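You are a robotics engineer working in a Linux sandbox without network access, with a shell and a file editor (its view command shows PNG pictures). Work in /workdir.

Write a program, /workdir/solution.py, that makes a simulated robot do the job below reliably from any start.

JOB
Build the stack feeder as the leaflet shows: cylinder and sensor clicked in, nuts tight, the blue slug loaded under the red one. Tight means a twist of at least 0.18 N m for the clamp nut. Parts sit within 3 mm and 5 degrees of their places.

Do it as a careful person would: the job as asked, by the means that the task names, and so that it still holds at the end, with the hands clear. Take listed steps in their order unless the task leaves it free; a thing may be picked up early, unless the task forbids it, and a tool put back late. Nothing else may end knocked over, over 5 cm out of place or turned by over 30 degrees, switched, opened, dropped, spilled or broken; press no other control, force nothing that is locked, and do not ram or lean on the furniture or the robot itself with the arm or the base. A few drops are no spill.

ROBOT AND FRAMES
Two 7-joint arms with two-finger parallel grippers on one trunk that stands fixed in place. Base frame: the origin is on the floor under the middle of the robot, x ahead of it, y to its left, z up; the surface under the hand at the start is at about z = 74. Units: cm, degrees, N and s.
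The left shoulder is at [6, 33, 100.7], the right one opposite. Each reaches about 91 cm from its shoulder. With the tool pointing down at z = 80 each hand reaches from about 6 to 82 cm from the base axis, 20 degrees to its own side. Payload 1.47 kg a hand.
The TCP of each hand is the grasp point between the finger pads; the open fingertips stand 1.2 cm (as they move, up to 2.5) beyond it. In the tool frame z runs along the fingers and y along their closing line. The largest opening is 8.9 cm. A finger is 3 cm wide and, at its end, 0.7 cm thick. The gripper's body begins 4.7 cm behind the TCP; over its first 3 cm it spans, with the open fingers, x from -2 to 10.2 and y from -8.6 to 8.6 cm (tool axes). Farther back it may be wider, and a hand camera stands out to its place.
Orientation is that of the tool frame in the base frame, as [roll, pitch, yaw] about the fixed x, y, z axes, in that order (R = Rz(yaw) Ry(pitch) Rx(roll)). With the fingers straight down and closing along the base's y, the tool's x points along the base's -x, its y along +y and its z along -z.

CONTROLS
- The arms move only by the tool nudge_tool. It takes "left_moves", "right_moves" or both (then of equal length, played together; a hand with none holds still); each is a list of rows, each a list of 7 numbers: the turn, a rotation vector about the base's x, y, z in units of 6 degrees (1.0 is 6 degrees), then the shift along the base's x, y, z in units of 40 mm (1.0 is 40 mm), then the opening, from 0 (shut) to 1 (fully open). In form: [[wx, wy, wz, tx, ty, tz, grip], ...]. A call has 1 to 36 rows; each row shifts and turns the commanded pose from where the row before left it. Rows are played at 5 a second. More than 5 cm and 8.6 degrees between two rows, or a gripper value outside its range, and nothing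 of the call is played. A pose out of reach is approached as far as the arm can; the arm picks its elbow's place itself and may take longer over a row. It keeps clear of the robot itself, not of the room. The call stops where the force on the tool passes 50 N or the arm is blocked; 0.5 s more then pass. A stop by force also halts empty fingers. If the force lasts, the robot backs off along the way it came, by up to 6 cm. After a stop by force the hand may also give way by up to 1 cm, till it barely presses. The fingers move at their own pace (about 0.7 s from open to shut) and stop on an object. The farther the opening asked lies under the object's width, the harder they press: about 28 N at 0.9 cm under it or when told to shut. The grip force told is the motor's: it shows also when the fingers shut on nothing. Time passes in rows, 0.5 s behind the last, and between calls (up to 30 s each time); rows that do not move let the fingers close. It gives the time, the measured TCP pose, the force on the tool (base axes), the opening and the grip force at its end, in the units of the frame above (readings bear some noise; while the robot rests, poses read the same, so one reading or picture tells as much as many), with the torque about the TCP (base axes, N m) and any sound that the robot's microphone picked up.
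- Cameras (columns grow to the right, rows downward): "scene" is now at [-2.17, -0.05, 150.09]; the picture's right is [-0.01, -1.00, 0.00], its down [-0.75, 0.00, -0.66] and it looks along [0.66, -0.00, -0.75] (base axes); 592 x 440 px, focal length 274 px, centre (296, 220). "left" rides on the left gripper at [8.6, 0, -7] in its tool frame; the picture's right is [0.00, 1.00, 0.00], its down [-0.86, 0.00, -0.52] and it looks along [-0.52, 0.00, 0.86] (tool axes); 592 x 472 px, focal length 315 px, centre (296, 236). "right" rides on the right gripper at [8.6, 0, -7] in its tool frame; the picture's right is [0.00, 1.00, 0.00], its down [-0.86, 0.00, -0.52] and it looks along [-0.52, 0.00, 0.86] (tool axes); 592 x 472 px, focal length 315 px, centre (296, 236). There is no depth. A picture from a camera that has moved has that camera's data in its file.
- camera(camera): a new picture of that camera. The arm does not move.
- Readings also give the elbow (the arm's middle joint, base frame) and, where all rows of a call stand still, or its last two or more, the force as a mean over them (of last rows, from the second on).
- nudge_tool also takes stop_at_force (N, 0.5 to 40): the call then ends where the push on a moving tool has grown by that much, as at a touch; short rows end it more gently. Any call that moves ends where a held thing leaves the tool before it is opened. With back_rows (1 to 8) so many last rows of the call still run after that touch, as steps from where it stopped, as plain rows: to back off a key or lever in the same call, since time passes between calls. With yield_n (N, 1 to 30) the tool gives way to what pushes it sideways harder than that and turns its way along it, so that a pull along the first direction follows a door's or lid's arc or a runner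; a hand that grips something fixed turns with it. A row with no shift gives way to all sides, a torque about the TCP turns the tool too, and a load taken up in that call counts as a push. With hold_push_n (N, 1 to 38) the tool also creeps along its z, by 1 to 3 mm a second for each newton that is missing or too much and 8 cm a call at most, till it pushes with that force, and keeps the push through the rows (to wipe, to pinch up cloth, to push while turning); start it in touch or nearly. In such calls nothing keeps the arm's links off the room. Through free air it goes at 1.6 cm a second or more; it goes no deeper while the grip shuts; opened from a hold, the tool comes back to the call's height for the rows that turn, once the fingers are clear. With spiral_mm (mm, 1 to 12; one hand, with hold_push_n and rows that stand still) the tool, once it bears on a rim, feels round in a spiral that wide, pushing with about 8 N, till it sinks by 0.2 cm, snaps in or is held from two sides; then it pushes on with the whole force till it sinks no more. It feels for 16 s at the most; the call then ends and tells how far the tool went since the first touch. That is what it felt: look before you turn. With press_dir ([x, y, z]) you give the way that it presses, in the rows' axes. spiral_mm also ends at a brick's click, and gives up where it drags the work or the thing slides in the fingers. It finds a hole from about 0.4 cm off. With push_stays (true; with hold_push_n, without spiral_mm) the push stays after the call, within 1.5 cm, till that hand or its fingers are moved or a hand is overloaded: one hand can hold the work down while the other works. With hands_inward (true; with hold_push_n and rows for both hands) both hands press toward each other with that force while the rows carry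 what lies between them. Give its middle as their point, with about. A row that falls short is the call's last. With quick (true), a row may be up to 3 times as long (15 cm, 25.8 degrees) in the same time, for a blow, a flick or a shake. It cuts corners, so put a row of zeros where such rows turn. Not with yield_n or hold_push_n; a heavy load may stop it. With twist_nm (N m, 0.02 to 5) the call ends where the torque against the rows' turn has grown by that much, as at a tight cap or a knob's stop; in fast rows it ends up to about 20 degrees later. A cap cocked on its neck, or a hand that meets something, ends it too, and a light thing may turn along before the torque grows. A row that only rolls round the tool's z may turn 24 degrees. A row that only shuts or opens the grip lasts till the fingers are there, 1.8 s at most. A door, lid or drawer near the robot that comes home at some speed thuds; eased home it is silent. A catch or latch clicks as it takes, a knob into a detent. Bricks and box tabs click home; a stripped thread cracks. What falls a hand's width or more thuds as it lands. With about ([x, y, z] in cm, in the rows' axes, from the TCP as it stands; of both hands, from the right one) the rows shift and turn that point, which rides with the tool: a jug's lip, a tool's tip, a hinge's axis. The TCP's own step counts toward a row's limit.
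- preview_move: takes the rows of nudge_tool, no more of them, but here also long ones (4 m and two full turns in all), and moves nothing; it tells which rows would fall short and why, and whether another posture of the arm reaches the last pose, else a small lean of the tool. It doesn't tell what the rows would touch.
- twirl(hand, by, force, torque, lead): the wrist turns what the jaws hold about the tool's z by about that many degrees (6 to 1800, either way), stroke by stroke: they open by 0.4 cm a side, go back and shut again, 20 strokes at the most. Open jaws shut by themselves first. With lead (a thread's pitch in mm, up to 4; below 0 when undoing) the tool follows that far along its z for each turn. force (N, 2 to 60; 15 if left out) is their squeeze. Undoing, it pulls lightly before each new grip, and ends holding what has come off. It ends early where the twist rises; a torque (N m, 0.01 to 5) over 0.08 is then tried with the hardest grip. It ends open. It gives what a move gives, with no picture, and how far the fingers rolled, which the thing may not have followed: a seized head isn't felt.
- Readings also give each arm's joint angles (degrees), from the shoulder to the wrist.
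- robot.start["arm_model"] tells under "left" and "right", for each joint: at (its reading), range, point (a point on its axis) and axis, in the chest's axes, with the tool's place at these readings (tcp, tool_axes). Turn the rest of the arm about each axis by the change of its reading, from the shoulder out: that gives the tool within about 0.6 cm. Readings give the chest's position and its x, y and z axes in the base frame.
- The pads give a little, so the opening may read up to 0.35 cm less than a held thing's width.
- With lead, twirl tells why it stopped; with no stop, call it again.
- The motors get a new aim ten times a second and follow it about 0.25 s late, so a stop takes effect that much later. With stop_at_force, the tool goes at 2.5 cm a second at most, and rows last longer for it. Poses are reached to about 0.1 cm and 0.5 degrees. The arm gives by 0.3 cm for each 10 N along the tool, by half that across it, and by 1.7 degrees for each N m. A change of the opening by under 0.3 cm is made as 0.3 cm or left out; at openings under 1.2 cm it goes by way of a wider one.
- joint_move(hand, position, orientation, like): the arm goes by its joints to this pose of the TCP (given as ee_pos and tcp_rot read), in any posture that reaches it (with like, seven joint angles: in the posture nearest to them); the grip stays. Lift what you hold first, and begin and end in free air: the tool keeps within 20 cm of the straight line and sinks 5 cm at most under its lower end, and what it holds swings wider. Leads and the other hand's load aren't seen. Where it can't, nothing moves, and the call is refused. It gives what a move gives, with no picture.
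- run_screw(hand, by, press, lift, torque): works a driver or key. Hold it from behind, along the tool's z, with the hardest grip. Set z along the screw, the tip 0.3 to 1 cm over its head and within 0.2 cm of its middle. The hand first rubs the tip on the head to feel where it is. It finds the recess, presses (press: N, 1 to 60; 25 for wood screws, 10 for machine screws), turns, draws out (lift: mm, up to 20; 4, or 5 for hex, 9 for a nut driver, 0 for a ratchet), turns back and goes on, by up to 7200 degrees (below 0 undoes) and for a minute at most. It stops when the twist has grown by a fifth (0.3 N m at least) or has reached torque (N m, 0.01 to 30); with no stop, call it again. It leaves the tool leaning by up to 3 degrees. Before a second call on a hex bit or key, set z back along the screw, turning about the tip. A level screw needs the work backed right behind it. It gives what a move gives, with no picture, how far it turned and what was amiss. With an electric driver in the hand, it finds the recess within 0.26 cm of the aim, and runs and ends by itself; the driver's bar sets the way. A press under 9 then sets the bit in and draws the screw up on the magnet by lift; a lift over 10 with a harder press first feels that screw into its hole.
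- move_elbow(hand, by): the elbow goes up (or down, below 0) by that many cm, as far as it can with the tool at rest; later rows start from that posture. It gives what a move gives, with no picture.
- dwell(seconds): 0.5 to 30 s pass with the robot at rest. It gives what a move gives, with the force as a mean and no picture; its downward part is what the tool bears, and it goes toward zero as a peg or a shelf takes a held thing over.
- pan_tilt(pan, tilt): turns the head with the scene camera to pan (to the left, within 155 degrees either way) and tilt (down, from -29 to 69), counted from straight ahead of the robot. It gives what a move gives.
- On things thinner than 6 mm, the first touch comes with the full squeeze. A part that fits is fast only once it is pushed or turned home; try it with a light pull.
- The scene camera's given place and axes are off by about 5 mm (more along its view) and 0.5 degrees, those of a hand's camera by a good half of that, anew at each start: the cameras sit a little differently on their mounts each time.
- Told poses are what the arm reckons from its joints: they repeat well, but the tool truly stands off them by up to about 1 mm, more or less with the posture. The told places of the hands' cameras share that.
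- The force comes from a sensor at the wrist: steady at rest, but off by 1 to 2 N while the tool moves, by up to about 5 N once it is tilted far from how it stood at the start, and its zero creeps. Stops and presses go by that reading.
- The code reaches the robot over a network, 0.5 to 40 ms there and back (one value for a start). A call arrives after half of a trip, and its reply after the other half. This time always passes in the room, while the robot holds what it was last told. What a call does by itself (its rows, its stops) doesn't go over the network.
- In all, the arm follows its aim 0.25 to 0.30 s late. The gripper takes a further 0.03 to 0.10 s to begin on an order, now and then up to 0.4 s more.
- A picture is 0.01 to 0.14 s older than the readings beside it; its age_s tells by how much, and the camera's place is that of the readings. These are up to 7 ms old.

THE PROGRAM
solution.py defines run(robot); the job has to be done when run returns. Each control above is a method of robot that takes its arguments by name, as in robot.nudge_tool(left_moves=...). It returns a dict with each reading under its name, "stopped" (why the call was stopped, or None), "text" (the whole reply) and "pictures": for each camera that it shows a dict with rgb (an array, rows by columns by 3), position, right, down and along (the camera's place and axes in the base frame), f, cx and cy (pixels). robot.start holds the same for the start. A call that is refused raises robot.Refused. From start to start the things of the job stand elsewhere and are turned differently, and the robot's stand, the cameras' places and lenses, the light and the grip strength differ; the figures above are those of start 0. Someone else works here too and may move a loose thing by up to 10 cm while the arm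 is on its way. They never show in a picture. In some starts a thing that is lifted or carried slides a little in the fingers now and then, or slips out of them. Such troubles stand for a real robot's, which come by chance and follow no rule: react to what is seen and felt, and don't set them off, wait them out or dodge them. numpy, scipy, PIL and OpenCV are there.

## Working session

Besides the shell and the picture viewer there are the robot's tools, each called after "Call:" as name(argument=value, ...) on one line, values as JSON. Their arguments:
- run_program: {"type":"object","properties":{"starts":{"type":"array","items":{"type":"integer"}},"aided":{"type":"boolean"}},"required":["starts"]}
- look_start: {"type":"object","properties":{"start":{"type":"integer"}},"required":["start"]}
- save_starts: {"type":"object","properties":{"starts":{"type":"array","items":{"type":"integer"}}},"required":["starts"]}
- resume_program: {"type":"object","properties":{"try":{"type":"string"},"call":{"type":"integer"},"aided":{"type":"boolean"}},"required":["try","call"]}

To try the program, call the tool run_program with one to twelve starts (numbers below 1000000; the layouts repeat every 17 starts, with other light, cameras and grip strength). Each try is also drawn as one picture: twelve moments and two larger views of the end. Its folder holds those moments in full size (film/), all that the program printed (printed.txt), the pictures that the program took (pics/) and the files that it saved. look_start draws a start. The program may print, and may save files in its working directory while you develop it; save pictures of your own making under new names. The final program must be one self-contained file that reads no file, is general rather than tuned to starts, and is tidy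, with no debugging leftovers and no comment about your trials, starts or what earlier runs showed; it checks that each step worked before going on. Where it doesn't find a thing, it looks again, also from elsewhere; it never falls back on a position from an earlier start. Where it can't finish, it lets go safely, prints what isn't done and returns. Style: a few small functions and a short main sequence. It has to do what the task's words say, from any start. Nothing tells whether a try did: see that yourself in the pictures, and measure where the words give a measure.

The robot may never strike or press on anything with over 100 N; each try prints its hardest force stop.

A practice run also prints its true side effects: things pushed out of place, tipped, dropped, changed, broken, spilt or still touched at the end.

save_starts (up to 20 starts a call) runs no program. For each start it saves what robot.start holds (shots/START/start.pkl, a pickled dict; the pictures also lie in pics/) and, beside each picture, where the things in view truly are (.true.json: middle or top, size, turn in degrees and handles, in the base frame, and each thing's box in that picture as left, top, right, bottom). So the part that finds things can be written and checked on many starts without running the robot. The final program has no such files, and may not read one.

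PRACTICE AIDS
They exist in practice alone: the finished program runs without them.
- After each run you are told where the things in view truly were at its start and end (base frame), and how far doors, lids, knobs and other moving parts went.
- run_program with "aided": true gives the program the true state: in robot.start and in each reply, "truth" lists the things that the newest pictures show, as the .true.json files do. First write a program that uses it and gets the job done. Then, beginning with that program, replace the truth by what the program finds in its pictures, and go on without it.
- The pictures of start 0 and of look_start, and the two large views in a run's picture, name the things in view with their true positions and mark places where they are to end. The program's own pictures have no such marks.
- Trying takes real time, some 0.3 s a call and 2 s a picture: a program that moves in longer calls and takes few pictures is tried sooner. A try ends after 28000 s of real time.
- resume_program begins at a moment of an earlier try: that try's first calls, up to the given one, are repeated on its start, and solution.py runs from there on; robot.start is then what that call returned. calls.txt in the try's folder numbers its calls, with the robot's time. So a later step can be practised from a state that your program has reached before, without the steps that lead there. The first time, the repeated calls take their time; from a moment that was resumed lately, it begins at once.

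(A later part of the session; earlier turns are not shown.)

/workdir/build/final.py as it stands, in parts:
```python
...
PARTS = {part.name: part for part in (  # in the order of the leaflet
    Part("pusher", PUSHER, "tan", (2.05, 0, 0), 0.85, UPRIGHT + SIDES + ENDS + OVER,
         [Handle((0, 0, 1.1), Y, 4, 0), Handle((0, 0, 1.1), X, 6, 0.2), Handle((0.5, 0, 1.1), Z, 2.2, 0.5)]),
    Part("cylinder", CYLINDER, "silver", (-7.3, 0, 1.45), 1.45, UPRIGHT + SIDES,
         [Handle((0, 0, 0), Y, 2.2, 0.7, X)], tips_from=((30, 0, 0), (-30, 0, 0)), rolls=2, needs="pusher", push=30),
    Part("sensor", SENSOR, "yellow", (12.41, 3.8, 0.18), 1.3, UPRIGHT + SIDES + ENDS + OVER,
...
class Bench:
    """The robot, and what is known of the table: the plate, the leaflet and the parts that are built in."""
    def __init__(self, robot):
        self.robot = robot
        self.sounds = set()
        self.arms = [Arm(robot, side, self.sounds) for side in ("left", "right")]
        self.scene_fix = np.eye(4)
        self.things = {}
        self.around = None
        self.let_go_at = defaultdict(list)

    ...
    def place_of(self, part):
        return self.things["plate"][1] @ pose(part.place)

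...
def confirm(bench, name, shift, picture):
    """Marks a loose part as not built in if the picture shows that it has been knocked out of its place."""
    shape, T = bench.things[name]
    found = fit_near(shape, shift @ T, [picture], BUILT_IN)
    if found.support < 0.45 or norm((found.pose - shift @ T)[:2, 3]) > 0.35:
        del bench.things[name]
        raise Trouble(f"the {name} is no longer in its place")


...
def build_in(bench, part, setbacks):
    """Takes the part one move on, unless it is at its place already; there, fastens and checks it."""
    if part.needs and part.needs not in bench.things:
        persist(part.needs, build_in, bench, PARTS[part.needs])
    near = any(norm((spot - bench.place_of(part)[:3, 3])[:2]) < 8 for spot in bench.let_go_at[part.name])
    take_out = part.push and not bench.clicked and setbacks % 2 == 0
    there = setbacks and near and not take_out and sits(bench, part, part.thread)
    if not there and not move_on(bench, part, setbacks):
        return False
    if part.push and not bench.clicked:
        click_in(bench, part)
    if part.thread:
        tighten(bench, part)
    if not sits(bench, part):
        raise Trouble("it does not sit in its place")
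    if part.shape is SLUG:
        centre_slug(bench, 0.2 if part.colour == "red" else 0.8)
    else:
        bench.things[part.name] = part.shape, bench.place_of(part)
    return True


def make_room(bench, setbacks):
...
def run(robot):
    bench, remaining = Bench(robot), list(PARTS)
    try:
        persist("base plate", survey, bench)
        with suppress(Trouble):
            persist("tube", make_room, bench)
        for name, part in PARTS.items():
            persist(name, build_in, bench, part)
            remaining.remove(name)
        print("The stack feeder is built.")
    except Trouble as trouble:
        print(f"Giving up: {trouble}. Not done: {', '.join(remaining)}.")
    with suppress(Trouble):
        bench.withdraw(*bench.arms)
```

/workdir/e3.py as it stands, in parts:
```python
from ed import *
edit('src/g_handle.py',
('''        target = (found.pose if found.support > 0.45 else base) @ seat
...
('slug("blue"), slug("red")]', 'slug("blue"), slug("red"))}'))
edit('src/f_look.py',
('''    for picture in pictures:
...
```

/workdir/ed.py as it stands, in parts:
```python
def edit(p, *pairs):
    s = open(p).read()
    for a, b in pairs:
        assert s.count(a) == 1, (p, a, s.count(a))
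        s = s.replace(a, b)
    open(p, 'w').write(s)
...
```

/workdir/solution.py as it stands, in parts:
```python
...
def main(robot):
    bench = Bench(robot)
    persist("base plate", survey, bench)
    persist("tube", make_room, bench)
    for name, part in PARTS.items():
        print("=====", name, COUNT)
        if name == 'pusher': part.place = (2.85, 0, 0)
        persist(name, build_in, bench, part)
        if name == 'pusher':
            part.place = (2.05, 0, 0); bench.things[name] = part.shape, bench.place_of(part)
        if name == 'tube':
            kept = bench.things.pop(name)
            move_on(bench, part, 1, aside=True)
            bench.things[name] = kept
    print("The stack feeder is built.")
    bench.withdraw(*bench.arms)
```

Call:
run_program(starts=[100,105,110,103], aided=true)

```text
start 100: the program ran to its end; ended at 1913 s after 767 calls; force stops 0; side effects: none; picture: runs/048_start100/film.png
truly, at the start (base frame, cm): feed pusher middle [45.8, 25.3, 75.1], turned 152.0 degrees; tube bridge middle [59.2, -18.4, 76.3], turned 106.0 degrees; stack tube middle [75.0, -25.4, 79.0], turned -127.0 degrees; test slug middle [48.2, 2.9, 75.2], turned -170.0 degrees; test slug middle [69.2, -11.2, 75.2], turned -95.0 degrees; feed cylinder middle [55.4, 35.8, 75.3], turned -44.0 degrees; light sensor middle [39.6, 20.2, 74.8], turned -177.0 degrees; clamp nut middle [49.1, -16.5, 75.5], turned 108.0 degrees; clamp nut middle [40.6, -1.3, 75.5], turned -57.0 degrees; camera tray middle [56.5, -49.5, 75.7], turned -90.0 degrees
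truly, at the end (base frame, cm): feed pusher middle [59.5, 3.2, 76.3], turned -90.0 degrees; tube bridge middle [59.6, -2.0, 77.5], turned 90.0 degrees; stack tube middle [59.5, -2.0, 83.7], turned -70.0 degrees; test slug middle [59.6, -1.9, 76.4], turned -159.0 degrees; feed cylinder middle [59.5, 10.9, 77.2], turned -90.0 degrees; light sensor middle [63.3, -7.2, 77.4], turned -90.0 degrees; clamp nut middle [63.7, -2.0, 80.2], turned 88.0 degrees; clamp nut middle [55.3, -2.0, 80.2], turned -89.0 degrees; camera tray middle [56.5, -49.5, 75.7], turned -90.0 degrees
.
    [766 t=1908.0 nudge_tool ] right joints allow a turn about the tool's z of: [140.0, -360.0]
                                                                                                                                                                                                                                                                                                                                                                                                                                                                                                                                                                                                                                                                                                                                                                                                                                                                                                                                                                                                                                                                                                                                                                                                                                                                                                                                                                                                                                                                                                                                                                                                                                                                                                                                                                                           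                                                                                                                                                                                                                                                                                                                                                                                                                                                                                                                                                                                                                                                                                                     .

start 105: the program ran to its end; ended at 1882 s after 783 calls; force stops 0; side effects: none; picture: runs/048_start105/film.png
truly, at the start (base frame, cm): feed pusher middle [65.6, 21.4, 75.1], turned 85.0 degrees; tube bridge middle [73.4, -23.7, 76.3], turned 139.0 degrees; stack tube middle [61.8, -36.9, 79.0], turned -42.0 degrees; test slug middle [52.9, -23.5, 75.2], turned 108.0 degrees; test slug middle [52.0, -14.8, 75.2], turned -24.0 degrees; feed cylinder middle [50.8, 22.6, 75.3], turned -178.0 degrees; light sensor middle [54.2, 2.4, 74.8], turned -11.0 degrees; clamp nut middle [50.0, 14.0, 75.5], turned -101.0 degrees; clamp nut middle [51.7, -33.8, 75.5], turned 68.0 degrees; leaflet middle [82.4, 7.9, 87.3], turned -92.0 degrees
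truly, at the end (base frame, cm): feed pusher middle [64.5, -6.8, 76.3], turned -90.0 degrees; tube bridge middle [64.5, -12.1, 77.5], turned 90.0 degrees; stack tube middle [64.5, -12.0, 83.7], turned 21.0 degrees; test slug middle [64.4, -12.0, 76.4], turned 142.0 degrees; test slug middle [64.6, -12.1, 78.9], turned -37.0 degrees; feed cylinder middle [64.5, 0.9, 77.2], turned -90.0 degrees; light sensor middle [68.3, -17.2, 77.4], turned -90.0 degrees; clamp nut middle [60.3, -12.0, 80.2], turned -161.0 degrees; camera tray middle [61.5, -59.5, 75.7], turned -90.0 degrees
.
    [782 t=1877.6 nudge_tool ] right joints allow a turn about the tool's z of: [150.0, -360.0]
                                                                                                                                                                                                                                                                                                                                                                                                                                                                                                                                                                                                                                                                                                                                                                                                                                                                                                                                                                                                                                                                                                                                                                                                                                                                                                                                                                                                                                                                                                                                                                                                                                                                                                                                                                                     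                                                                                                                                                                                                                                                                                                                                                                                                                                                                                                                                                                                                                                                                                                           .

start 110: the program ran to its end; ended at 1892 s after 780 calls; force stops 0; side effects: none; picture: runs/048_start110/film.png
truly, at the start (base frame, cm): feed pusher middle [48.7, 12.1, 75.1], turned -153.0 degrees; tube bridge middle [60.5, -24.9, 76.3], turned 102.0 degrees; stack tube middle [49.2, -18.5, 79.0], turned 94.0 degrees; test slug middle [47.8, -26.5, 75.2], turned -56.0 degrees; test slug middle [48.4, -6.4, 75.2], turned 159.0 degrees; feed cylinder middle [72.7, 21.0, 75.3], turned 50.0 degrees; light sensor middle [48.8, 5.3, 74.8], turned 39.0 degrees; clamp nut middle [54.4, 1.5, 75.5], turned -30.0 degrees; clamp nut middle [71.1, -19.0, 75.5], turned -24.0 degrees
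truly, at the end (base frame, cm): feed pusher middle [64.6, -1.7, 76.3], turned -90.0 degrees; tube bridge middle [64.5, -6.9, 77.5], turned 90.0 degrees; stack tube middle [64.5, -7.0, 83.7], turned -147.0 degrees; test slug middle [64.6, -6.8, 76.4], turned -42.0 degrees; test slug middle [64.5, -7.0, 78.9], turned 148.0 degrees; feed cylinder middle [64.5, 5.9, 77.2], turned -90.0 degrees; light sensor middle [68.3, -12.2, 77.4], turned -90.0 degrees; clamp nut middle [60.3, -7.0, 80.2], turned -47.0 degrees; camera tray middle [61.5, -54.5, 75.7], turned -90.0 degrees
nudge_tool {'stop_at_force': 8}] right joints allow a turn about the tool's z of: [150.0, -360.0]
                                                                                                                                                                                                                                                                                                                                                                                                                                                                                                                                                                                                                                                                                                                                                                                                                                                                                                                                                                                                                                                                                                                                                                                                                                                                                                                                                                                                                                                                                                                                                                                                                                                                                                                                                                                         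                                                                                                                                                                                                                                                                                                                                                                                                                                                                                                                                                                                                                                                                                                       .

start 103: the program ran to its end; ended at 1825 s after 736 calls; force stops 0; side effects: none; picture: runs/048_start103/film.png
truly, at the start (base frame, cm): feed pusher middle [52.9, -11.8, 75.1], turned 1.0 degrees; tube bridge middle [59.5, -30.8, 76.3], turned -8.0 degrees; stack tube middle [75.2, -32.6, 79.0], turned 100.0 degrees; test slug middle [51.3, -23.3, 75.2], turned -136.0 degrees; test slug middle [64.4, -16.6, 75.2], turned 42.0 degrees; feed cylinder middle [83.1, 22.1, 75.3], turned -27.0 degrees; light sensor middle [62.3, 29.9, 74.8], turned -59.0 degrees; clamp nut middle [72.8, -26.1, 75.5], turned -19.0 degrees; clamp nut middle [59.1, 9.9, 75.5], turned 67.0 degrees
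truly, at the end (base frame, cm): feed pusher middle [69.5, -1.8, 76.3], turned -91.0 degrees; tube bridge middle [69.5, -7.0, 77.5], turned -90.0 degrees; stack tube middle [69.6, -7.0, 83.7], turned 110.0 degrees; test slug middle [69.6, -7.0, 78.9], turned 31.0 degrees; feed cylinder middle [69.5, 5.9, 77.2], turned -90.0 degrees; light sensor middle [73.3, -12.2, 77.4], turned -89.0 degrees; clamp nut middle [65.3, -7.0, 80.2], turned 48.0 degrees; clamp nut middle [73.7, -7.0, 80.2], turned 21.0 degrees; camera tray middle [66.5, -54.5, 75.7], turned -90.0 degrees
.
    [735 t=1820.2 nudge_tool ] right joints allow a turn about the tool's z of: [150.0, -360.0]
                                                                                                                                                                                                                                                                                                                                                                                                                                                                                                                                                                                                                                                                                                                                                                                                                                                                                                                                                                                                                                                                                                                                                                                                                                                                                                                                                                                                                                                                                                                                                                                                                                                                                                                                                                                            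                                                                                                                                                                                                                                                                                                                                                                                                                                                                                                                                                                                                                                                                                                    .
```

```bash
cd /workdir && for s in 100 105 110 103; do echo "--- $s"; grep -E '^(=====|Setback|plan|  sits|  confirm|The stack|Giving|Traceback)' runs/048_start$s/printed.txt | cut -c1-130; done
```

```text
--- 100
===== pusher [31]
plan pusher left True 4 pick lean [-0.  0.  0.] 163.0 place lean [0. 0. 0.] 300.0 [59.6  2.4 75.2] [  0.   0. -90.]
  sits [-0.03 -0.07  0.07] [-0.4 -0.1  0. ] 0.77 [0.84 0.94]
===== cylinder [65]
plan cylinder left False 2.2 pick lean [ 16. -16.   0.] 132.0 place lean [-32. -19.  -0.] 214.0 [43.9 29.  75.8] [29.  8. 29.]
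plan cylinder left True 2.2 pick lean [-0.  0.  0.] 214.0 place lean [0. 0. 0.] 111.0 [59.6 12.5 76.7] [  0.   0. -90.]
  confirm pusher [ 0.01 -0.86  0.05] 0.84
Setback with the cylinder: the pusher is no longer in its place.
Setback with the pusher: it is nowhere to be seen.
  sits [-0.04 -0.87  0.08] [-0.4 -0.1  0. ] 0.74 [0.86 0.92]
plan pusher left False 4 pick lean [-0. -0. -0.] 120.0 place lean [-0. -0. -0.] 177.0 [46.  12.2 74. ] [  0.   0. -30.]
plan pusher left True 4 pick lean [-0. -0. -0.] 177.0 place lean [0. 0. 0.] 119.0 [59.6  3.2 75.2] [  0.   0. -90.]
Setback with the pusher: it has been moved.
  sits [-0.1   0.89 -0.13] [ 3.2 -1.7  0.5] 0.41 [0. 0.]
plan pusher left True 4 pick lean [-0. -0. -0.] 181.0 place lean [0. 0. 0.] 119.0 [59.6  3.2 75.2] [  0.   0. -90.]
  sits [-0.04  0.06  0.06] [-0.5  0.1 -0.5] 0.74 [0.94 0.86]
plan cylinder left True 2.2 pick lean [-0.  0.  0.] 213.0 place lean [0. 0. 0.] 111.0 [59.6 12.5 76.7] [  0.   0. -90.]
  confirm pusher [0.02 0.1  0.05] 0.75
  confirm pusher [0.02 0.09 0.04] 0.75
  sits [-0.    0.01  0.09] [ 0.4 -0.9 -0.1] 0.69 [0.81 0.75]
===== sensor [297]
plan sensor left False 2 pick lean [-30.  -1.  -0.] 291.0 place lean [-60.   0.  -0.] 118.0 [42.5 11.  74. ] [0. 0. 0.]
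plan sensor right True 2 pick lean [-0. -0. -0.] 139.0 place lean [0. 0. 0.] 204.0 [63.4 -7.2 75.4] [  0.   0. -90.]
  sits [-0.02  0.05  0.03] [ 0.5 -0.2  0.7] 0.73 [0.75 0.5 ]
===== bridge [370]
plan bridge right True 5.6 pick lean [ 0. -0.  0.] 179.0 place lean [0. 0. 0.] 210.0 [59.6 -2.  75.2] [  0.   0. -90.]
  sits [ 0.06 -0.01 -0.01] [-0.2 -0.2 -0.3] 0.77 [0.52 0.59]
===== near nut [407]
plan near nut right True 2.6 pick lean [-0.  0.  0.] 191.0 place lean [0. 0. 0.] 190.0 [55.4 -1.9 78.7] [  0.  -0. 135.]
  sits [ 0.01 -0.07 -0.06] [-1.1 -0.1 -0.1] 0.76 [0.97 0.99]
===== far nut [452]
plan far nut right True 2.6 pick lean [-0.  0.  0.] 179.0 place lean [0. 0. 0.] 186.0 [63.8 -2.  78.7] [  -0.    0. -135.]
  sits [ 0.01 -0.06 -0.04] [-0.9 -0.1  0. ] 0.78 [0.95 0.98]
===== tube [500]
plan tube right True 4.8 pick lean [ 0. -0.  0.] 173.0 place lean [0. 0. 0.] 188.0 [59.6 -2.  78.7] [ 0.  0. -0.]
  sits [ 0.04  0.08 -0.03] [0.2 0.  0.6] 0.82 [0.44 0.45]
plan tube right False 4.8 pick lean [-12.  35.   0.] 204.0 place lean [ 55. -23.   0.] 125.0 [ 48.5 -21.8  74. ] [ 0.  0. 90.]
===== blue slug [619]
plan blue slug right True 4 pick lean [ 0. -0.  0.] 196.0 place lean [0. 0. 0.] 188.0 [59.6 -2.  87.9] [ 0.  0. 22.]
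  confirm tube [-1.3  -0.74  0.  ] 0.29
Setback with the blue slug: the tube is no longer in its place.
plan tube right True 4.8 pick lean [ 0. -0.  0.] 176.0 place lean [0. 0. 0.] 188.0 [59.6 -2.  78.7] [ 0.  0. 67.]
  sits [ 0.13  0.03 -0.04] [ 0.2 -0.3  0.7] 0.85 [0.45 0.44]
plan blue slug right True 4 pick lean [-0. -0. -0.] 207.0 place lean [0. 0. 0.] 188.0 [59.6 -2.  87.9] [  0.   0. -45.]
  confirm tube [-0.01 -0.   -0.02] 0.79
  confirm tube [-0.03 -0.01  0.09] 0.69
===== red slug [730]
plan red slug right True 4 pick lean [ 0. -0.  0.] 184.0 place lean [0. 0. 0.] 188.0 [59.6 -2.  87.9] [ 0.  0. 22.]
  confirm tube [ 0.  0. -0.] 0.77
  confirm tube [0.   0.   0.03] 0.68
The stack feeder is built.
--- 105
===== pusher [31]
plan pusher left True 4 pick lean [-0. -0. -0.] 276.0 place lean [-0. -0. -0.] 125.0 [64.4 -7.6 75.2] [ -0.  -0. -90.]
  sits [-0.01  0.11 -0.02] [ 0.7 -0.2  0.7] 0.81 [0.94 0.99]
===== cylinder [69]
plan cylinder left False 2.2 pick lean [-22.  -1.  -0.] 194.0 place lean [ 19. -32.   0.] 127.0 [66.  26.1 75.8] [ 18.  31. 117.]
plan cylinder left True 2.2 pick lean [-0. -0. -0.] 127.0 place lean [-0. -0. -0.] 298.0 [64.4  2.5 76.6] [ -0.  -0. -90.]
  confirm pusher [-0.01 -0.5   0.12] 0.86
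Setback with the cylinder: the pusher is no longer in its place.
Setback with the pusher: it is nowhere to be seen.
  sits [-0.03 -0.69  0.01] [0.7 0.  0.6] 0.83 [0.99 0.95]
plan pusher right False 4 pick lean [ 1. -0.  0.] 113.0 place lean [0. 0. 0.] 187.0 [ 46. -28.  74.] [  0.   0. 180.]
plan pusher right True 4 pick lean [ 0. -0.  0.] 187.0 place lean [-0. -0. -0.] 114.0 [64.4 -6.8 75.2] [ -0.  -0. -90.]
  sits [ 0.03  0.01 -0.01] [ 0.5 -0.2 -0.3] 0.8 [0.94 0.99]
plan cylinder left True 2.2 pick lean [-0. -0. -0.] 127.0 place lean [-0. -0. -0.] 298.0 [64.4  2.5 76.6] [ -0.  -0. -90.]
  confirm pusher [ 0.01 -0.01  0.02] 0.95
  confirm pusher [ 0.02 -0.01  0.03] 0.99
  confirm pusher [0.02 0.1  0.03] 0.96
  confirm pusher [0.02 0.07 0.01] 0.95
  confirm pusher [0.04 0.02 0.01] 0.97
  confirm pusher [0.04 0.03 0.02] 0.98
  confirm pusher [0.04 0.02 0.02] 0.93
Setback with the cylinder: it does not go in.
plan cylinder left True 2.2 pick lean [-0. -0. -0.] 127.0 place lean [-0. -0. -0.] 298.0 [64.4  2.5 76.6] [ -0.  -0. -90.]
  confirm pusher [0.05 0.03 0.02] 0.9
  confirm pusher [0.05 0.05 0.03] 0.94
  sits [ 0.02  0.   -0.01] [-0.1 -0.4 -0.1] 0.74 [0.68 0.78]
===== sensor [338]
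plan sensor left False 2 pick lean [29. -6.  0.] 113.0 place lean [-52.  30.   0.] 99.0 [48.8 -4.5 74. ] [  0.   0. -30.]
plan sensor right True 2 pick lean [ 0. -0.  0.] 153.0 place lean [-0. -0. -0.] 194.0 [ 68.2 -17.2  75.4] [ -0.  -0. -90.]
  sits [ 0.01 -0.    0.04] [-0.2 -0.3 -0.1] 0.79 [0.72 0.57]
===== bridge [410]
plan bridge right True 5.6 pick lean [-0. -0. -0.] 139.0 place lean [-0. -0. -0.] 200.0 [ 64.4 -12.   75.2] [ -0.  -0. -90.]
  sits [-0.02 -0.06 -0.05] [-0.  -0.3 -0.1] 0.77 [0.57 0.64]
===== near nut [447]
plan near nut right True 2.6 pick lean [0. 0. 0.] 169.0 place lean [-0. -0. -0.] 179.0 [ 60.2 -12.   78.7] [ -0.  -0. -67.]
  sits [ 0.01 -0.06 -0.03] [-1.  -0.3  0. ] 0.75 [1. 1.]
===== far nut [496]
plan far nut right True 2.6 pick lean [0. 0. 0.] 190.0 place lean [-0. -0. -0.] 154.0 [ 68.6 -12.   78.7] [-0. -0.  0.]
  sits [-0.02 -0.05 -0.04] [-0.9  0.7  0. ] 0.74 [0.99 1.  ]
===== tube [547]
plan tube right True 4.8 pick lean [ 0. -0.  0.] 180.0 place lean [-0. -0. -0.] 177.0 [ 64.4 -12.   78.7] [-0. -0.  0.]
  sits [ 0.04 -0.05 -0.03] [-0.  -0.2  0.5] 0.81 [0.42 0.45]
plan tube right False 4.8 pick lean [ 6. -3.  0.] 139.0 place lean [60. -0.  0.] 124.0 [49.  -2.5 74. ] [ 0.  0. 90.]
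===== blue slug [639]
plan blue slug right True 4 pick lean [-0. -0. -0.] 186.0 place lean [-0. -0. -0.] 177.0 [ 64.4 -12.   87.9] [-0. -0. 45.]
  confirm tube [-0.01  0.01 -0.  ] 0.3
Setback with the blue slug: the tube is no longer in its place.
plan tube right True 4.8 pick lean [ 0. -0.  0.] 181.0 place lean [-0. -0. -0.] 177.0 [ 64.4 -12.   78.7] [-0. -0. 23.]
  sits [ 0.   -0.01 -0.06] [ 0.2 -0.2  0.7] 0.83 [0.42 0.46]
plan blue slug right True 4 pick lean [-0. -0. -0.] 188.0 place lean [-0. -0. -0.] 177.0 [ 64.4 -12.   87.9] [-0.  0. 90.]
  confirm tube [-0.01 -0.   -0.03] 0.74
  confirm tube [-0.01 -0.   -0.03] 0.75
===== red slug [745]
plan red slug right True 4 pick lean [-0. -0. -0.] 163.0 place lean [-0. -0. -0.] 177.0 [ 64.4 -12.   87.9] [-0. -0.  0.]
  confirm tube [-0.01 -0.   -0.03] 0.77
  confirm tube [-0.01 -0.   -0.04] 0.75
The stack feeder is built.
--- 110
===== pusher [32]
plan pusher right True 4 pick lean [-0. -0. -0.] 200.0 place lean [ 0. -0.  0.] 117.0 [64.6 -2.6 75.2] [  0.  -0. -90.]
  sits [-0.    0.01 -0.  ] [ 0.7 -0.5  0.2] 0.79 [0.89 0.98]
===== cylinder [70]
plan cylinder left False 2.2 pick lean [-0.  0.  0.] 241.0 place lean [-0.  0.  0.] 135.0 [49.4 21.6 75.3] [ 81. -47. -47.]
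plan cylinder left False 2.2 pick lean [ 11. -20.   0.] 135.0 place lean [-32. -19.  -0.] 213.0 [55.9 29.2 75.8] [29.  8. 29.]
plan cylinder left True 2.2 pick lean [-0.  0.  0.] 214.0 place lean [ 0. -0.  0.] 114.0 [64.6  7.5 76.7] [  0.  -0. -90.]
  confirm pusher [ 0.01 -0.8   0.06] 0.91
Setback with the cylinder: the pusher is no longer in its place.
Setback with the pusher: it is nowhere to be seen.
  sits [ 0.01 -0.78 -0.02] [ 0.7 -0.4  0.2] 0.78 [0.99 0.91]
plan pusher right False 4 pick lean [ 1. -1.  0.] 117.0 place lean [-0.  0.  0.] 118.0 [ 44.2 -12.5  74. ] [ -0.  -0. -90.]
plan pusher left True 4 pick lean [-7. -0. -0.] 140.0 place lean [-7. -0. -0.] 121.0 [64.6 -1.8 75.2] [  0.  -0. -90.]
  sits [0.04 0.01 0.01] [ 0.1 -0.6  0.1] 0.77 [0.92 0.99]
plan cylinder left True 2.2 pick lean [-0.  0.  0.] 213.0 place lean [ 0. -0.  0.] 114.0 [64.6  7.5 76.7] [  0.  -0. -90.]
  confirm pusher [0.04 0.1  0.07] 0.81
  confirm pusher [0.04 0.01 0.07] 0.89
  sits [0.02 0.01 0.  ] [-0.2 -0.2 -0.2] 0.77 [0.8  0.71]
===== sensor [311]
plan sensor left False 2 pick lean [23. 19.  0.] 163.0 place lean [-52.  30.   0.] 92.0 [46.5  5.  74. ] [  0.   0. -30.]
plan sensor right True 2 pick lean [-0.  0.  0.] 164.0 place lean [ 0. -0.  0.] 198.0 [ 68.4 -12.2  75.4] [  0.  -0. -90.]
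  sits [-0.01 -0.03  0.05] [-0.5 -0.1  1. ] 0.75 [0.65 0.55]
===== bridge [386]
plan bridge right True 5.6 pick lean [ 0. -0.  0.] 176.0 place lean [ 0. -0.  0.] 204.0 [64.6 -7.  75.2] [-0. -0. 90.]
  sits [ 0.01  0.06 -0.03] [-0.  -0.2 -0.1] 0.78 [0.5  0.57]
===== near nut [424]
plan near nut right True 2.6 pick lean [-0.  0.  0.] 170.0 place lean [ 0. -0.  0.] 183.0 [60.4 -7.  78.7] [ -0.  -0. 113.]
  sits [ 0.02 -0.06 -0.05] [-1.2 -0.2 -0. ] 0.75 [0.98 0.97]
===== far nut [470]
plan far nut right True 2.6 pick lean [0. 0. 0.] 190.0 place lean [ 0. -0.  0.] 180.0 [68.8 -6.9 78.7] [   0.    0. -180.]
  sits [-0.   -0.07 -0.02] [-0.9  0.   0.2] 0.79 [0.98 0.97]
===== tube [522]
plan tube right True 4.8 pick lean [ 0. -0.  0.] 181.0 place lean [ 0. -0.  0.] 181.0 [64.6 -7.  78.7] [ 0. -0. 45.]
  sits [ 0.03 -0.01 -0.02] [-0.1 -0.2 -1.2] 0.86 [0.46 0.41]
plan tube left False 4.8 pick lean [-24. -19.  -0.] 181.0 place lean [ 52. -30.   0.] 79.0 [49.5 20.  74. ] [ 0.  0. 60.]
===== blue slug [631]
plan blue slug right True 4 pick lean [0. 0. 0.] 174.0 place lean [ 0. -0.  0.] 181.0 [64.6 -7.  87.9] [ -0.  -0. 113.]
  confirm tube [-1.43 -0.69  0.02] 0.37
Setback with the blue slug: the tube is no longer in its place.
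plan tube right True 4.8 pick lean [-0. -0. -0.] 190.0 place lean [ 0. -0.  0.] 181.0 [64.6 -7.  78.7] [ 0. -0. 45.]
  sits [ 0.08  0.05 -0.07] [ 0.1 -0.3 -1.3] 0.87 [0.47 0.41]
plan blue slug right True 4 pick lean [-0. -0. -0.] 186.0 place lean [ 0. -0.  0.] 181.0 [64.6 -7.  87.9] [   0.    0. -180.]
  confirm tube [-0.01 -0.   -0.03] 0.79
  confirm tube [-0.02 -0.    0.06] 0.69
===== red slug [741]
plan red slug right True 4 pick lean [ 0. -0.  0.] 186.0 place lean [ 0. -0.  0.] 181.0 [64.6 -7.  87.9] [ 0. -0. 45.]
  confirm tube [-0.01 -0.   -0.03] 0.81
  confirm tube [-0.02 -0.01  0.06] 0.72
The stack feeder is built.
--- 103
===== pusher [31]
plan pusher right True 4 pick lean [ 0. -0.  0.] 203.0 place lean [0. 0. 0.] 296.0 [69.4 -2.5 75.2] [ -0.   0. -90.]
  sits [-0.06  0.05  0.06] [ 0.7 -0.1  0.3] 0.79 [0.99 0.97]
===== cylinder [66]
plan cylinder left False 2.2 pick lean [ 13. -24.   0.] 158.0 place lean [-37. -16.  -0.] 191.0 [50.4 27.2 75.8] [30.  0.  0.]
plan cylinder left True 2.2 pick lean [-0.  0.  0.] 190.0 place lean [0. 0. 0.] 112.0 [69.4  7.6 76.6] [ -0.   0. -90.]
  confirm pusher [-0.02 -0.77  0.06] 0.84
Setback with the cylinder: the pusher is no longer in its place.
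Setback with the pusher: it is nowhere to be seen.
  sits [-0.04 -0.76  0.03] [ 0.8 -0.1  0.4] 0.77 [0.98 0.95]
plan pusher right False 4 pick lean [ 1. -0.  0.] 115.0 place lean [-0.  0.  0.] 175.0 [ 53.8 -10.8  74. ] [  -0.   -0. -150.]
plan pusher right True 4 pick lean [-0. -0. -0.] 175.0 place lean [0. 0. 0.] 116.0 [69.4 -1.7 75.2] [ -0.   0. -90.]
  sits [0.04 0.11 0.04] [ 0.1 -0.4  0.1] 0.8 [0.96 0.99]
plan cylinder left True 2.2 pick lean [-0.  0.  0.] 190.0 place lean [0. 0. 0.] 112.0 [69.4  7.6 76.6] [ -0.   0. -90.]
  confirm pusher [0.05 0.12 0.06] 0.92
  confirm pusher [0.05 0.11 0.05] 0.87
  confirm pusher [0.02 0.12 0.07] 0.88
  confirm pusher [0.02 0.12 0.06] 0.85
  sits [-0.    0.02  0.06] [ 0.2 -0.  -0.2] 0.75 [0.8  0.62]
===== sensor [288]
plan sensor left False 2 pick lean [-0. -0. -0.] 214.0 place lean [-0.  0. -0.] 274.0 [53.  32.  74.8] [90.  0.  0.]
Setback with the sensor: stopped in row 9 (left hand): the held thing left the tool; the commanded pose is now the measured one.
plan sensor left False 2 pick lean [30. -5.  0.] 85.0 place lean [-60.   0.  -0.] 113.0 [50.8 11.8 74. ] [0. 0. 0.]
plan sensor right True 2 pick lean [-0. -0. -0.] 134.0 place lean [0. 0. 0.] 197.0 [ 73.2 -12.1  75.4] [ -0.   0. -90.]
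  sits [-0.01  0.01  0.04] [ 0.2 -0.2  2.4] 0.75 [0.69 0.61]
===== bridge [383]
plan bridge right True 5.6 pick lean [-0. -0. -0.] 101.0 place lean [0. 0. 0.] 202.0 [69.4 -6.9 75.2] [ -0.   0. -90.]
  sits [ 0.02  0.03 -0.01] [ 0.  -0.1  0.1] 0.79 [0.52 0.62]
===== near nut [422]
plan near nut right True 2.6 pick lean [-7. -3. -0.] 255.0 place lean [ 3. -6.  0.] 181.0 [65.2 -6.9 78.7] [ 0.  0. 45.]
  sits [-0.   -0.07 -0.05] [-1.2  0.1  0.2] 0.7 [0.97 0.99]
===== far nut [469]
plan far nut right True 2.6 pick lean [ 5. -5.  0.] 173.0 place lean [ 3. -6.  0.] 179.0 [73.6 -6.9 78.7] [ 0.  0. 22.]
  sits [-0.01 -0.04 -0.02] [-0.6 -0.1 -0.1] 0.78 [0.97 0.97]
===== tube [519]
plan tube right True 4.8 pick lean [ 0. -0.  0.] 176.0 place lean [0. 0. 0.] 180.0 [69.4 -6.9 78.7] [ 0.  0. 22.]
  sits [-0.    0.01  0.01] [-0.  -0.1  2.4] 0.76 [0.49 0.38]
plan tube right False 4.8 pick lean [ 0. -0.  0.] 184.0 place lean [-0.  0.  0.] 167.0 [ 53.8 -10.8  74. ] [  0.   0. 150.]
===== blue slug [592]
plan blue slug right True 4 pick lean [-0. -0. -0.] 164.0 place lean [0. 0. 0.] 180.0 [69.4 -6.9 87.9] [  -0.    0. -113.]
  confirm tube [-0.13 -0.1   0.  ] 0.42
Setback with the blue slug: the tube is no longer in its place.
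plan tube right True 4.8 pick lean [ 0. -0.  0.] 176.0 place lean [0. 0. 0.] 180.0 [69.4 -6.9 78.7] [  0.  -0. 157.]
  sits [ 0.08 -0.03 -0.02] [-0.  -0.2  2.4] 0.81 [0.38 0.49]
plan blue slug right True 4 pick lean [-0.  0.  0.] 186.0 place lean [0. 0. 0.] 180.0 [69.4 -6.9 87.9] [ 0.  0. -0.]
  confirm tube [-0.01 -0.   -0.02] 0.78
  confirm tube [-0.01 -0.01 -0.03] 0.74
===== red slug [698]
plan red slug right True 4 pick lean [ 0. -0.  0.] 174.0 place lean [0. 0. 0.] 180.0 [69.4 -6.9 87.9] [  0.   0. -23.]
  confirm tube [-0.01 -0.   -0.03] 0.78
  confirm tube [-0.01 -0.   -0.03] 0.75
The stack feeder is built.
```

```bash
cd /workdir && grep -n -v 'joints allow a turn' runs/048_start100/printed.txt | grep -n -B22 -A16 'pusher: it has been moved' | cut -c1-200
```

```text
27-86:  in hand [0.11 0.11 0.03] [-0.4  0.   0.2] 0.61 truth [-0.1  -0.03 -0.  ] tilt 0/1
28-90:  set down [-0.04  0.01 -0.03]
29-93:TROUBLE the pusher is no longer in its place [127]
30-94:Setback with the cylinder: the pusher is no longer in its place.
31-99:recognised pusher [59.65  2.37 76.4 ] [59.7   2.64 76.  ] [ 70. -68. -68.] 0.4 [0.83 0.96]
32-103:recognised pusher [40.04 20.2  74.  ] [38.63 20.13 77.  ] [-125.   -4. -125.] 0.27 [0.07 0.06]
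33-108:recognised pusher [61.38  2.4  74.  ] [59.71  3.21 76.2 ] [ 128. -126.   -0.] 0.35 [0.92 0.88]
34-109:TROUBLE it is nowhere to be seen [152]
35-110:Setback with the pusher: it is nowhere to be seen.
36-115:  sits [-0.04 -0.87  0.08] [-0.4 -0.1  0. ] 0.74 [0.86 0.92]
37-120:recognised pusher [59.65  2.37 76.4 ] [59.72  3.23 77.  ] [  1. -90.   1.] 0.4 [0.86 0.97]
38-121:recognised pusher [59.65  2.37 76.4 ] [57.53  3.24 77.  ] [127.  -0. 127.] 0.4 [0.94 0.96]
39-122:recognised pusher [59.65  2.37 76.4 ] [59.6   2.34 75.26] [  0.  -1. -90.] 0.76 [0.94 0.85]
40-123:plan pusher left False 4 pick lean [-0. -0. -0.] 120.0 place lean [-0. -0. -0.] 177.0 [46.  12.2 74. ] [  0.   0. -30.]
41-125:  before grasp [ 0.04 -0.01  0.  ] [ 0.   0.  -0.4] 0.85 truth [-0.13 -0.04 -0.06] tilt 0/1
42-129:  gripped 4.0 [-0.03  0.    0.  ] [-0.  -0.3  0. ]
43-133:  in hand [ 0.07 -0.02  0.05] [ 0.  -0.4  0. ] 0.81 truth [-0.09 -0.01  0.05] tilt 0/0
44-137:  set down [ 0.05 -0.07 -0.01]
45-144:recognised pusher [46.04 12.17 75.09] [46.02 12.18 74.  ] [ -0.  -0. -30.] 0.84 [0.9  0.96]
46-145:plan pusher left True 4 pick lean [-0. -0. -0.] 177.0 place lean [0. 0. 0.] 119.0 [59.6  3.2 75.2] [  0.   0. -90.]
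47-147:  before grasp [-0.1 -0.   0. ] [-0.  -0.  -1.2] 0.07 truth [-6.81 -0.98  0.  ] tilt 0/0
48-150:TROUBLE it has been moved [202]
49:151:Setback with the pusher: it has been moved.
50-155:  sits [-0.1   0.89 -0.13] [ 3.2 -1.7  0.5] 0.41 [0. 0.]
51-161:recognised pusher [46.04 12.17 75.09] [48.1   8.96 77.  ] [-116.  -21. -116.] 0.16 [0. 0.]
52-162:recognised pusher [46.04 12.17 75.09] [39.18 11.24 74.  ] [ -0.  -0. -32.] 0.9 [0.94 0.95]
53-166:recognised pusher [39.18 11.24 75.1 ] [39.17 11.2  74.  ] [ -0.  -0. -32.] 0.85 [0.95 0.91]
54-167:plan pusher left True 4 pick lean [-0. -0. -0.] 181.0 place lean [0. 0. 0.] 119.0 [59.6  3.2 75.2] [  0.   0. -90.]
55-169:  before grasp [ 0.02  0.01 -0.  ] [-0.   0.   0.1] 0.91 truth [-0.09 -0.01  0.  ] tilt 0/0
56-173:  gripped 4.0 [-0.03  0.09 -0.01] [-0.  -0.  -0.1]
57-177:  in hand [ 0.01 -0.05 -0.01] [ 0.  -0.4 -0. ] 0.85 truth [-0.08  0.01 -0.03] tilt 0/0
58-178:  base [0.04 0.   0.03] [-0.    0.    0.11] 0.76 miss [-0.05 -0.01 -2.1 ] [-0.3 -0.1  0.2]
59-180:  in hand [-0.01 -0.03 -0.02] [ 0.  -0.1 -0. ] 0.83 truth [-0.08 -0.01 -0.08] tilt 0/0
60-181:  base [0.04 0.01 0.02] [ 0.   -0.    0.08] 0.75 miss [ 0.05 -0.01 -1.36] [-0.3 -0.1  0.2]
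61-184:  lowered [0.03 0.01 0.09]
62-190:  sits [-0.04  0.06  0.06] [-0.5  0.1 -0.5] 0.74 [0.94 0.86]
63-195:recognised cylinder [44.86 30.37 75.75] [43.47 29.6  75.3 ] [-0.  0. 28.] 0.7 [0.65 0.35]
64-196:plan cylinder left True 2.2 pick lean [-0.  0.  0.] 213.0 place lean [0. 0. 0.] 111.0 [59.6 12.5 76.7] [  0.   0. -90.]
65-199:  before grasp [-0.01 -0.01 -0.  ] [ 0.  -0.   0.4] 0.74 truth [-0.07 -0.06  0.03] tilt 0/0
```

```bash
cd /workdir && grep -v '^    \[[0-9]* t=[0-9.]* nudge_tool [^]]*\] [a-z]* joints allow' runs/048_start105/printed.txt | awk '/===== cylinder/,/===== sensor/' | tail -48 | cut -c1-220
```

```text
plan cylinder left True 2.2 pick lean [-0. -0. -0.] 127.0 place lean [-0. -0. -0.] 298.0 [64.4  2.5 76.6] [ -0.  -0. -90.]
  before grasp [ 0.01 -0.03 -0.  ] [-0. -0.  0.] 0.69 truth [0.04 0.09 0.03] tilt 0/0
  gripped 2.15 [ 0.   -0.02 -0.08] [ 0.1 -0.4  0.1]
  in hand [ 0.08 -0.1   0.05] [ 0.1  0.1 -0. ] 0.64 truth [0.13 0.11 0.05] tilt 1/0
  confirm pusher [ 0.01 -0.01  0.02] 0.95
  base [-0.04 -0.   -0.03] [-0.   -0.    0.13] 0.83 miss [ 0.03 -0.09 -2.66] [-0.2 -0.5  0.1]
  in hand [ 0.04 -0.03 -0.03] [ 0.2 -0.2 -0.1] 0.63 truth [0.11 0.06 0.02] tilt 0/0
  confirm pusher [ 0.02 -0.01  0.03] 0.99
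  base [-0.06 -0.03 -0.03] [-0.   -0.    0.13] 0.82 miss [-0.   -0.07 -1.97] [ 0.3  0.1 -0.2]
  lowered [0.03 0.08 1.03]
  pressed [0.   0.09 0.39]
  in hand [-0.05  0.02 -0.01] [ 2.1  1.1 -0.1] 0.64 truth [0.17 0.1  0.1 ] tilt 3/2
  confirm pusher [0.02 0.1  0.03] 0.96
  base [-0.03 -0.02 -0.02] [-0.   -0.    0.17] 0.8 miss [-0.06  0.04 -2.56] [-1.2 -2.1  0.2]
  in hand [ 0.05 -0.02 -0.02] [ 0.1  0.3 -0.1] 0.67 truth [0.13 0.05 0.06] tilt 1/0
  confirm pusher [0.02 0.07 0.01] 0.95
  base [-0.07  0.   -0.02] [-0.   -0.    0.11] 0.8 miss [-0.04 -0.08 -1.97] [-0.3  0.1 -0.5]
  lowered [0.11 0.03 1.1 ]
  pressed [ 0.07 -0.08  0.53]
  in hand [-0.08 -0.   -0.02] [ 2.6  1.3 -0.1] 0.58 truth [0.19 0.13 0.15] tilt 5/3
  confirm pusher [0.04 0.02 0.01] 0.97
  base [-0.05 -0.02 -0.02] [-0.   -0.    0.11] 0.8 miss [-0.12  0.07 -2.64] [-1.4 -2.8 -0.1]
  in hand [ 0.03  0.01 -0.06] [ 1.5  1.  -0.1] 0.67 truth [0.13 0.08 0.08] tilt 2/2
  confirm pusher [0.04 0.03 0.02] 0.98
  base [-0.05 -0.   -0.01] [-0.   -0.    0.11] 0.79 miss [ 0.02 -0.06 -1.97] [-0.8 -1.7 -0.1]
  in hand [ 0.01 -0.03 -0.05] [ 0.1  0.6 -0. ] 0.71 truth [0.15 0.03 0.  ] tilt 1/1
  confirm pusher [0.04 0.02 0.02] 0.93
  base [-0.07 -0.03 -0.01] [-0.   -0.    0.11] 0.8 miss [-0.01 -0.03 -2.05] [-0.9  0.2  0.3]
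  lowered [0.05 0.03 1.01]
  pressed [ 0.12 -0.05  0.46]
  in hand [-0.09  0.16 -0.02] [ 0.7  1.4 -0.1] 0.7 truth [0.05 0.04 0.01] tilt 2/1
  set down [0.04 0.08 0.04]
TROUBLE it does not go in [298]
Setback with the cylinder: it does not go in.
recognised cylinder [64.78 27.21 75.81] [65.53 25.82 75.3 ] [ -0.   0. 120.] 0.71 [0.85 0.69]
plan cylinder left True 2.2 pick lean [-0. -0. -0.] 127.0 place lean [-0. -0. -0.] 298.0 [64.4  2.5 76.6] [ -0.  -0. -90.]
  before grasp [ 0.01 -0.03 -0.  ] [-0. -0.  0.] 0.72 truth [0.07 0.03 0.03] tilt 0/0
  gripped 2.2 [-0.03 -0.01 -0.02] [ 0.3 -0.2  0.1]
  in hand [ 0.07 -0.13  0.05] [ 0.1 -0.  -0.1] 0.65 truth [0.18 0.09 0.09] tilt 1/0
  confirm pusher [0.05 0.03 0.02] 0.9
  base [-0.05 -0.01 -0.02] [-0.   -0.    0.12] 0.8 miss [ 0.08 -0.12 -2.6 ] [-0.1 -0.4 -0.2]
  in hand [0.04 0.02 0.  ] [-0.1 -0.1 -0.1] 0.66 truth [0.18 0.09 0.09] tilt 0/0
  confirm pusher [0.05 0.05 0.03] 0.94
  base [-0.05 -0.01 -0.04] [-0.   -0.    0.12] 0.8 miss [-0.03 -0.01 -1.92] [-0.   0.2  0.3]
  lowered [0.1  0.09 1.08]
  pressed [-0.03 -0.05 -0.  ]
  sits [ 0.02  0.   -0.01] [-0.1 -0.4 -0.1] 0.74 [0.68 0.78]
===== sensor [338]
```

```bash
cd /workdir && python - <<'EOF'
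from ed import *
edit('src/f_look.py', ("        self.things = {}\n", "        self.things = {}\n        self.done = set()\n"))
edit('src/g_handle.py',
 ('''    if found.support < 0.45 or norm((found.pose - shift @ T)[:2, 3]) > 0.35:
        del bench.things[name]
''', '''    if found.support < 0.52 or norm((found.pose - shift @ T)[:2, 3]) > 0.35:
        del bench.things[name]
        bench.done.remove(name)
'''),
 ("part.needs not in bench.things:", "part.needs not in bench.done:"),
 ('''        bench.things[part.name] = part.shape, bench.place_of(part)
    return True
''', '''        bench.things[part.name] = part.shape, bench.place_of(part)
    bench.done.add(part.name)
    return True
'''),
 ("    bench, remaining = Bench(robot), list(PARTS)\n", "    bench = Bench(robot)\n"),
 ("            remaining.remove(name)\n", ""),
 ('''{', '.join(remaining)}.")''', '''{', '.join(name for name in PARTS if name not in bench.done)}.")'''))
EOF
cat src/*.py | grep -v '#D$' > build/final.py && python lint.py; awk 'length>120' build/final.py; diff build/final_v1.py build/final.py; cp build/final.py solution.py; cp build/final.py build/final_v2.py; md5sum solution.py
```

```text
long adjust 24
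long plan 31
unused def run
137 functions
7c7
< from collections import namedtuple
---
> from collections import defaultdict, namedtuple
216a217
>     needs: str = ""        # the loose part that has to be in place for it
266c267
<                 symmetry=16, base="tube", overtravel=0)
---
>                 symmetry=16, base="tube", needs="tube", overtravel=0)
269c270
< PARTS = [
---
> PARTS = {part.name: part for part in (  # in the order of the leaflet
273c274
<          [Handle((0, 0, 0), Y, 2.2, 0.7, X)], tips_from=((30, 0, 0), (-30, 0, 0)), rolls=2, push=30),
---
>          [Handle((0, 0, 0), Y, 2.2, 0.7, X)], tips_from=((30, 0, 0), (-30, 0, 0)), rolls=2, needs="pusher", push=30),
283c284
<     slug("blue"), slug("red")]
---
>     slug("blue"), slug("red"))}
316a318,322
>     def behind(self, screens):
>         more = copy(self)
>         more.screens = self.screens + screens
>         return more
> 
477a484,489
> def fit_near(shape, T, pictures, spread):
>     """Fits the shape at T and wherever else nearby its edges match, and takes the better fit."""
>     starts = T, search(shape, [T], pictures, 2, 0.1)[0]
>     return max((fit(shape, start, pictures, spread) for start in starts), key=lambda found: found.score)
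> 
> 
789c801,802
<     After repeated setbacks the costs are blurred, so that other moves get their chance.
---
>     A part that lies on others goes to the table first. After repeated setbacks the costs are blurred,
>     so that other moves get their chance.
799c812,813
<     if spots and (picking + placing).min() > 4:
---
>     detour = 20 * (abs(apply(start, part.shape.points)[:, 2].min() - TABLE) > 0.05)
>     if spots and (picking + placing).min() + detour > 4:
808c822
<         placing, targets = np.vstack([placing, onward]), targets + stops
---
>         placing, targets = np.vstack([placing + detour, onward]), targets + stops
851a866
>         self.done = set()
853c868
<         self.let_go_at = []
---
>         self.let_go_at = defaultdict(list)
862a878,880
>     def all_but(self, *names):
>         return [thing for name, thing in self.things.items() if name not in names]
> 
892c910
<     def look_round(self, point):
---
>     def look_round(self, point, screens):
895c913
<         return [look_at(arm, point, winding, self.around) for winding in windings]
---
>         return [look_at(arm, point, winding, self.around).behind(screens) for winding in windings]
985,987c1003
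<         pictures = bench.look_round(spot)
<         for picture in pictures:
<             picture.screens += [thing for thing in bench.known if thing[0] is part.shape]
---
>         pictures = bench.look_round(spot, [thing for thing in bench.known if thing[0] is part.shape])
996c1012
<     yield from bench.let_go_at[-1:]
---
>     yield from bench.let_go_at[part.name][-1:]
1000c1016
<         yield from bench.let_go_at[-3:-1]
---
>         yield from bench.let_go_at[part.name][-3:-1]
1023,1024c1039
<     picture = look_from(bench.nearest_arm(apply(plate, 45 * X)), view, bench.around)
<     picture.screens += [thing for name, thing in bench.things.items() if name != "plate"]
---
>     picture = look_from(bench.nearest_arm(apply(plate, 45 * X)), view, bench.around).behind(bench.all_but("plate"))
1050,1052c1065
<     pictures = bench.look_round(bench.place_of(part)[:3, 3])
<     for picture in pictures:
<         picture.screens += [thing for name, thing in bench.things.items() if name != "plate"]
---
>     pictures = bench.look_round(bench.place_of(part)[:3, 3], bench.all_but("plate", part.name))
1054c1067
<     found = fit(part.shape, raised(place, proud / 2), pictures, PUT_IN)
---
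>     found = fit_near(part.shape, raised(place, proud / 2), pictures, PUT_IN)
1100,1101c1113
<         picture.screens.append((self.part.shape, self.pose))
<         return picture
---
>         return picture.behind([(self.part.shape, self.pose)])
1139a1152,1161
> def confirm(bench, name, shift, picture):
>     """Marks a loose part as not built in if the picture shows that it has been knocked out of its place."""
>     shape, T = bench.things[name]
>     found = fit_near(shape, shift @ T, [picture], BUILT_IN)
>     if found.support < 0.52 or norm((found.pose - shift @ T)[:2, 3]) > 0.35:
>         del bench.things[name]
>         bench.done.remove(name)
>         raise Trouble(f"the {name} is no longer in its place")
> 
> 
1148,1150c1170,1175
<         picture.screens += [thing for name, thing in bench.things.items() if name != part.base]
<         found = fit(shape, base, [picture], BUILT_IN, pivot=pose(target[:3, 3]))
<         target = (found.pose if found.support > 0.45 else base) @ seat
---
>         found = fit(shape, base, [picture.behind(bench.all_but(part.base))], BUILT_IN, pivot=pose(target[:3, 3]))
>         if part.needs:
>             confirm(bench, part.needs, found.pose @ inv(base), picture)
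>         if found.support < 0.45:
>             raise Trouble(f"the {part.base} is not where it was")
>         target = found.pose @ seat
1261c1286
<             bench.let_go_at.append(apply(hold.pose, part.shape.middle()))
---
>             bench.let_go_at[part.name].append(apply(hold.pose, part.shape.middle()))
1269c1294,1296
<     near = any(norm((spot - bench.place_of(part)[:3, 3])[:2]) < 8 for spot in bench.let_go_at)
---
>     if part.needs and part.needs not in bench.done:
>         persist(part.needs, build_in, bench, PARTS[part.needs])
>     near = any(norm((spot - bench.place_of(part)[:3, 3])[:2]) < 8 for spot in bench.let_go_at[part.name])
1281c1308
<         centre_slug(bench, 0.2 if part is PARTS[-1] else 0.8)
---
>         centre_slug(bench, 0.2 if part.colour == "red" else 0.8)
1283a1311
>     bench.done.add(part.name)
1289,1291c1317,1318
<     studs = [bench.place_of(part)[:3, 3] for part in PARTS if part.shape is NUT]
<     tube = next(part for part in PARTS if part.shape is TUBE)
<     spots = sightings(tube, bench.scan(), bench.known)[:1]
---
>     studs = [bench.place_of(part)[:3, 3] for part in PARTS.values() if part.thread]
>     spots = sightings(PARTS["tube"], bench.scan(), bench.known)[:1]
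1293c1320
<         return move_on(bench, tube, setbacks, aside=True)
---
>         return move_on(bench, PARTS["tube"], setbacks, aside=True)
1297c1324
< def persist(step, bench, *args):
---
> def persist(subject, step, bench, *args):
1300d1326
<     bench.let_go_at.clear()
1306a1333
>             print(f"Setback with the {subject}: {trouble}.")
1314c1341
<     bench, remaining = Bench(robot), list(PARTS)
---
>     bench = Bench(robot)
1316c1343
<         persist(survey, bench)
---
>         persist("base plate", survey, bench)
1318,1321c1345,1347
<             persist(make_room, bench)
<         while remaining:
<             persist(build_in, bench, remaining[0])
<             remaining.pop(0)
---
>             persist("tube", make_room, bench)
>         for name, part in PARTS.items():
>             persist(name, build_in, bench, part)
1324c1350
<         print(f"Not done: {', '.join(part.name for part in remaining)}. With the {remaining[0].name}: {trouble}.")
---
>         print(f"Giving up: {trouble}. Not done: {', '.join(name for name in PARTS if name not in bench.done)}.")
8b1d87e3d9ea0ba6554bcb996faade5e  solution.py
```

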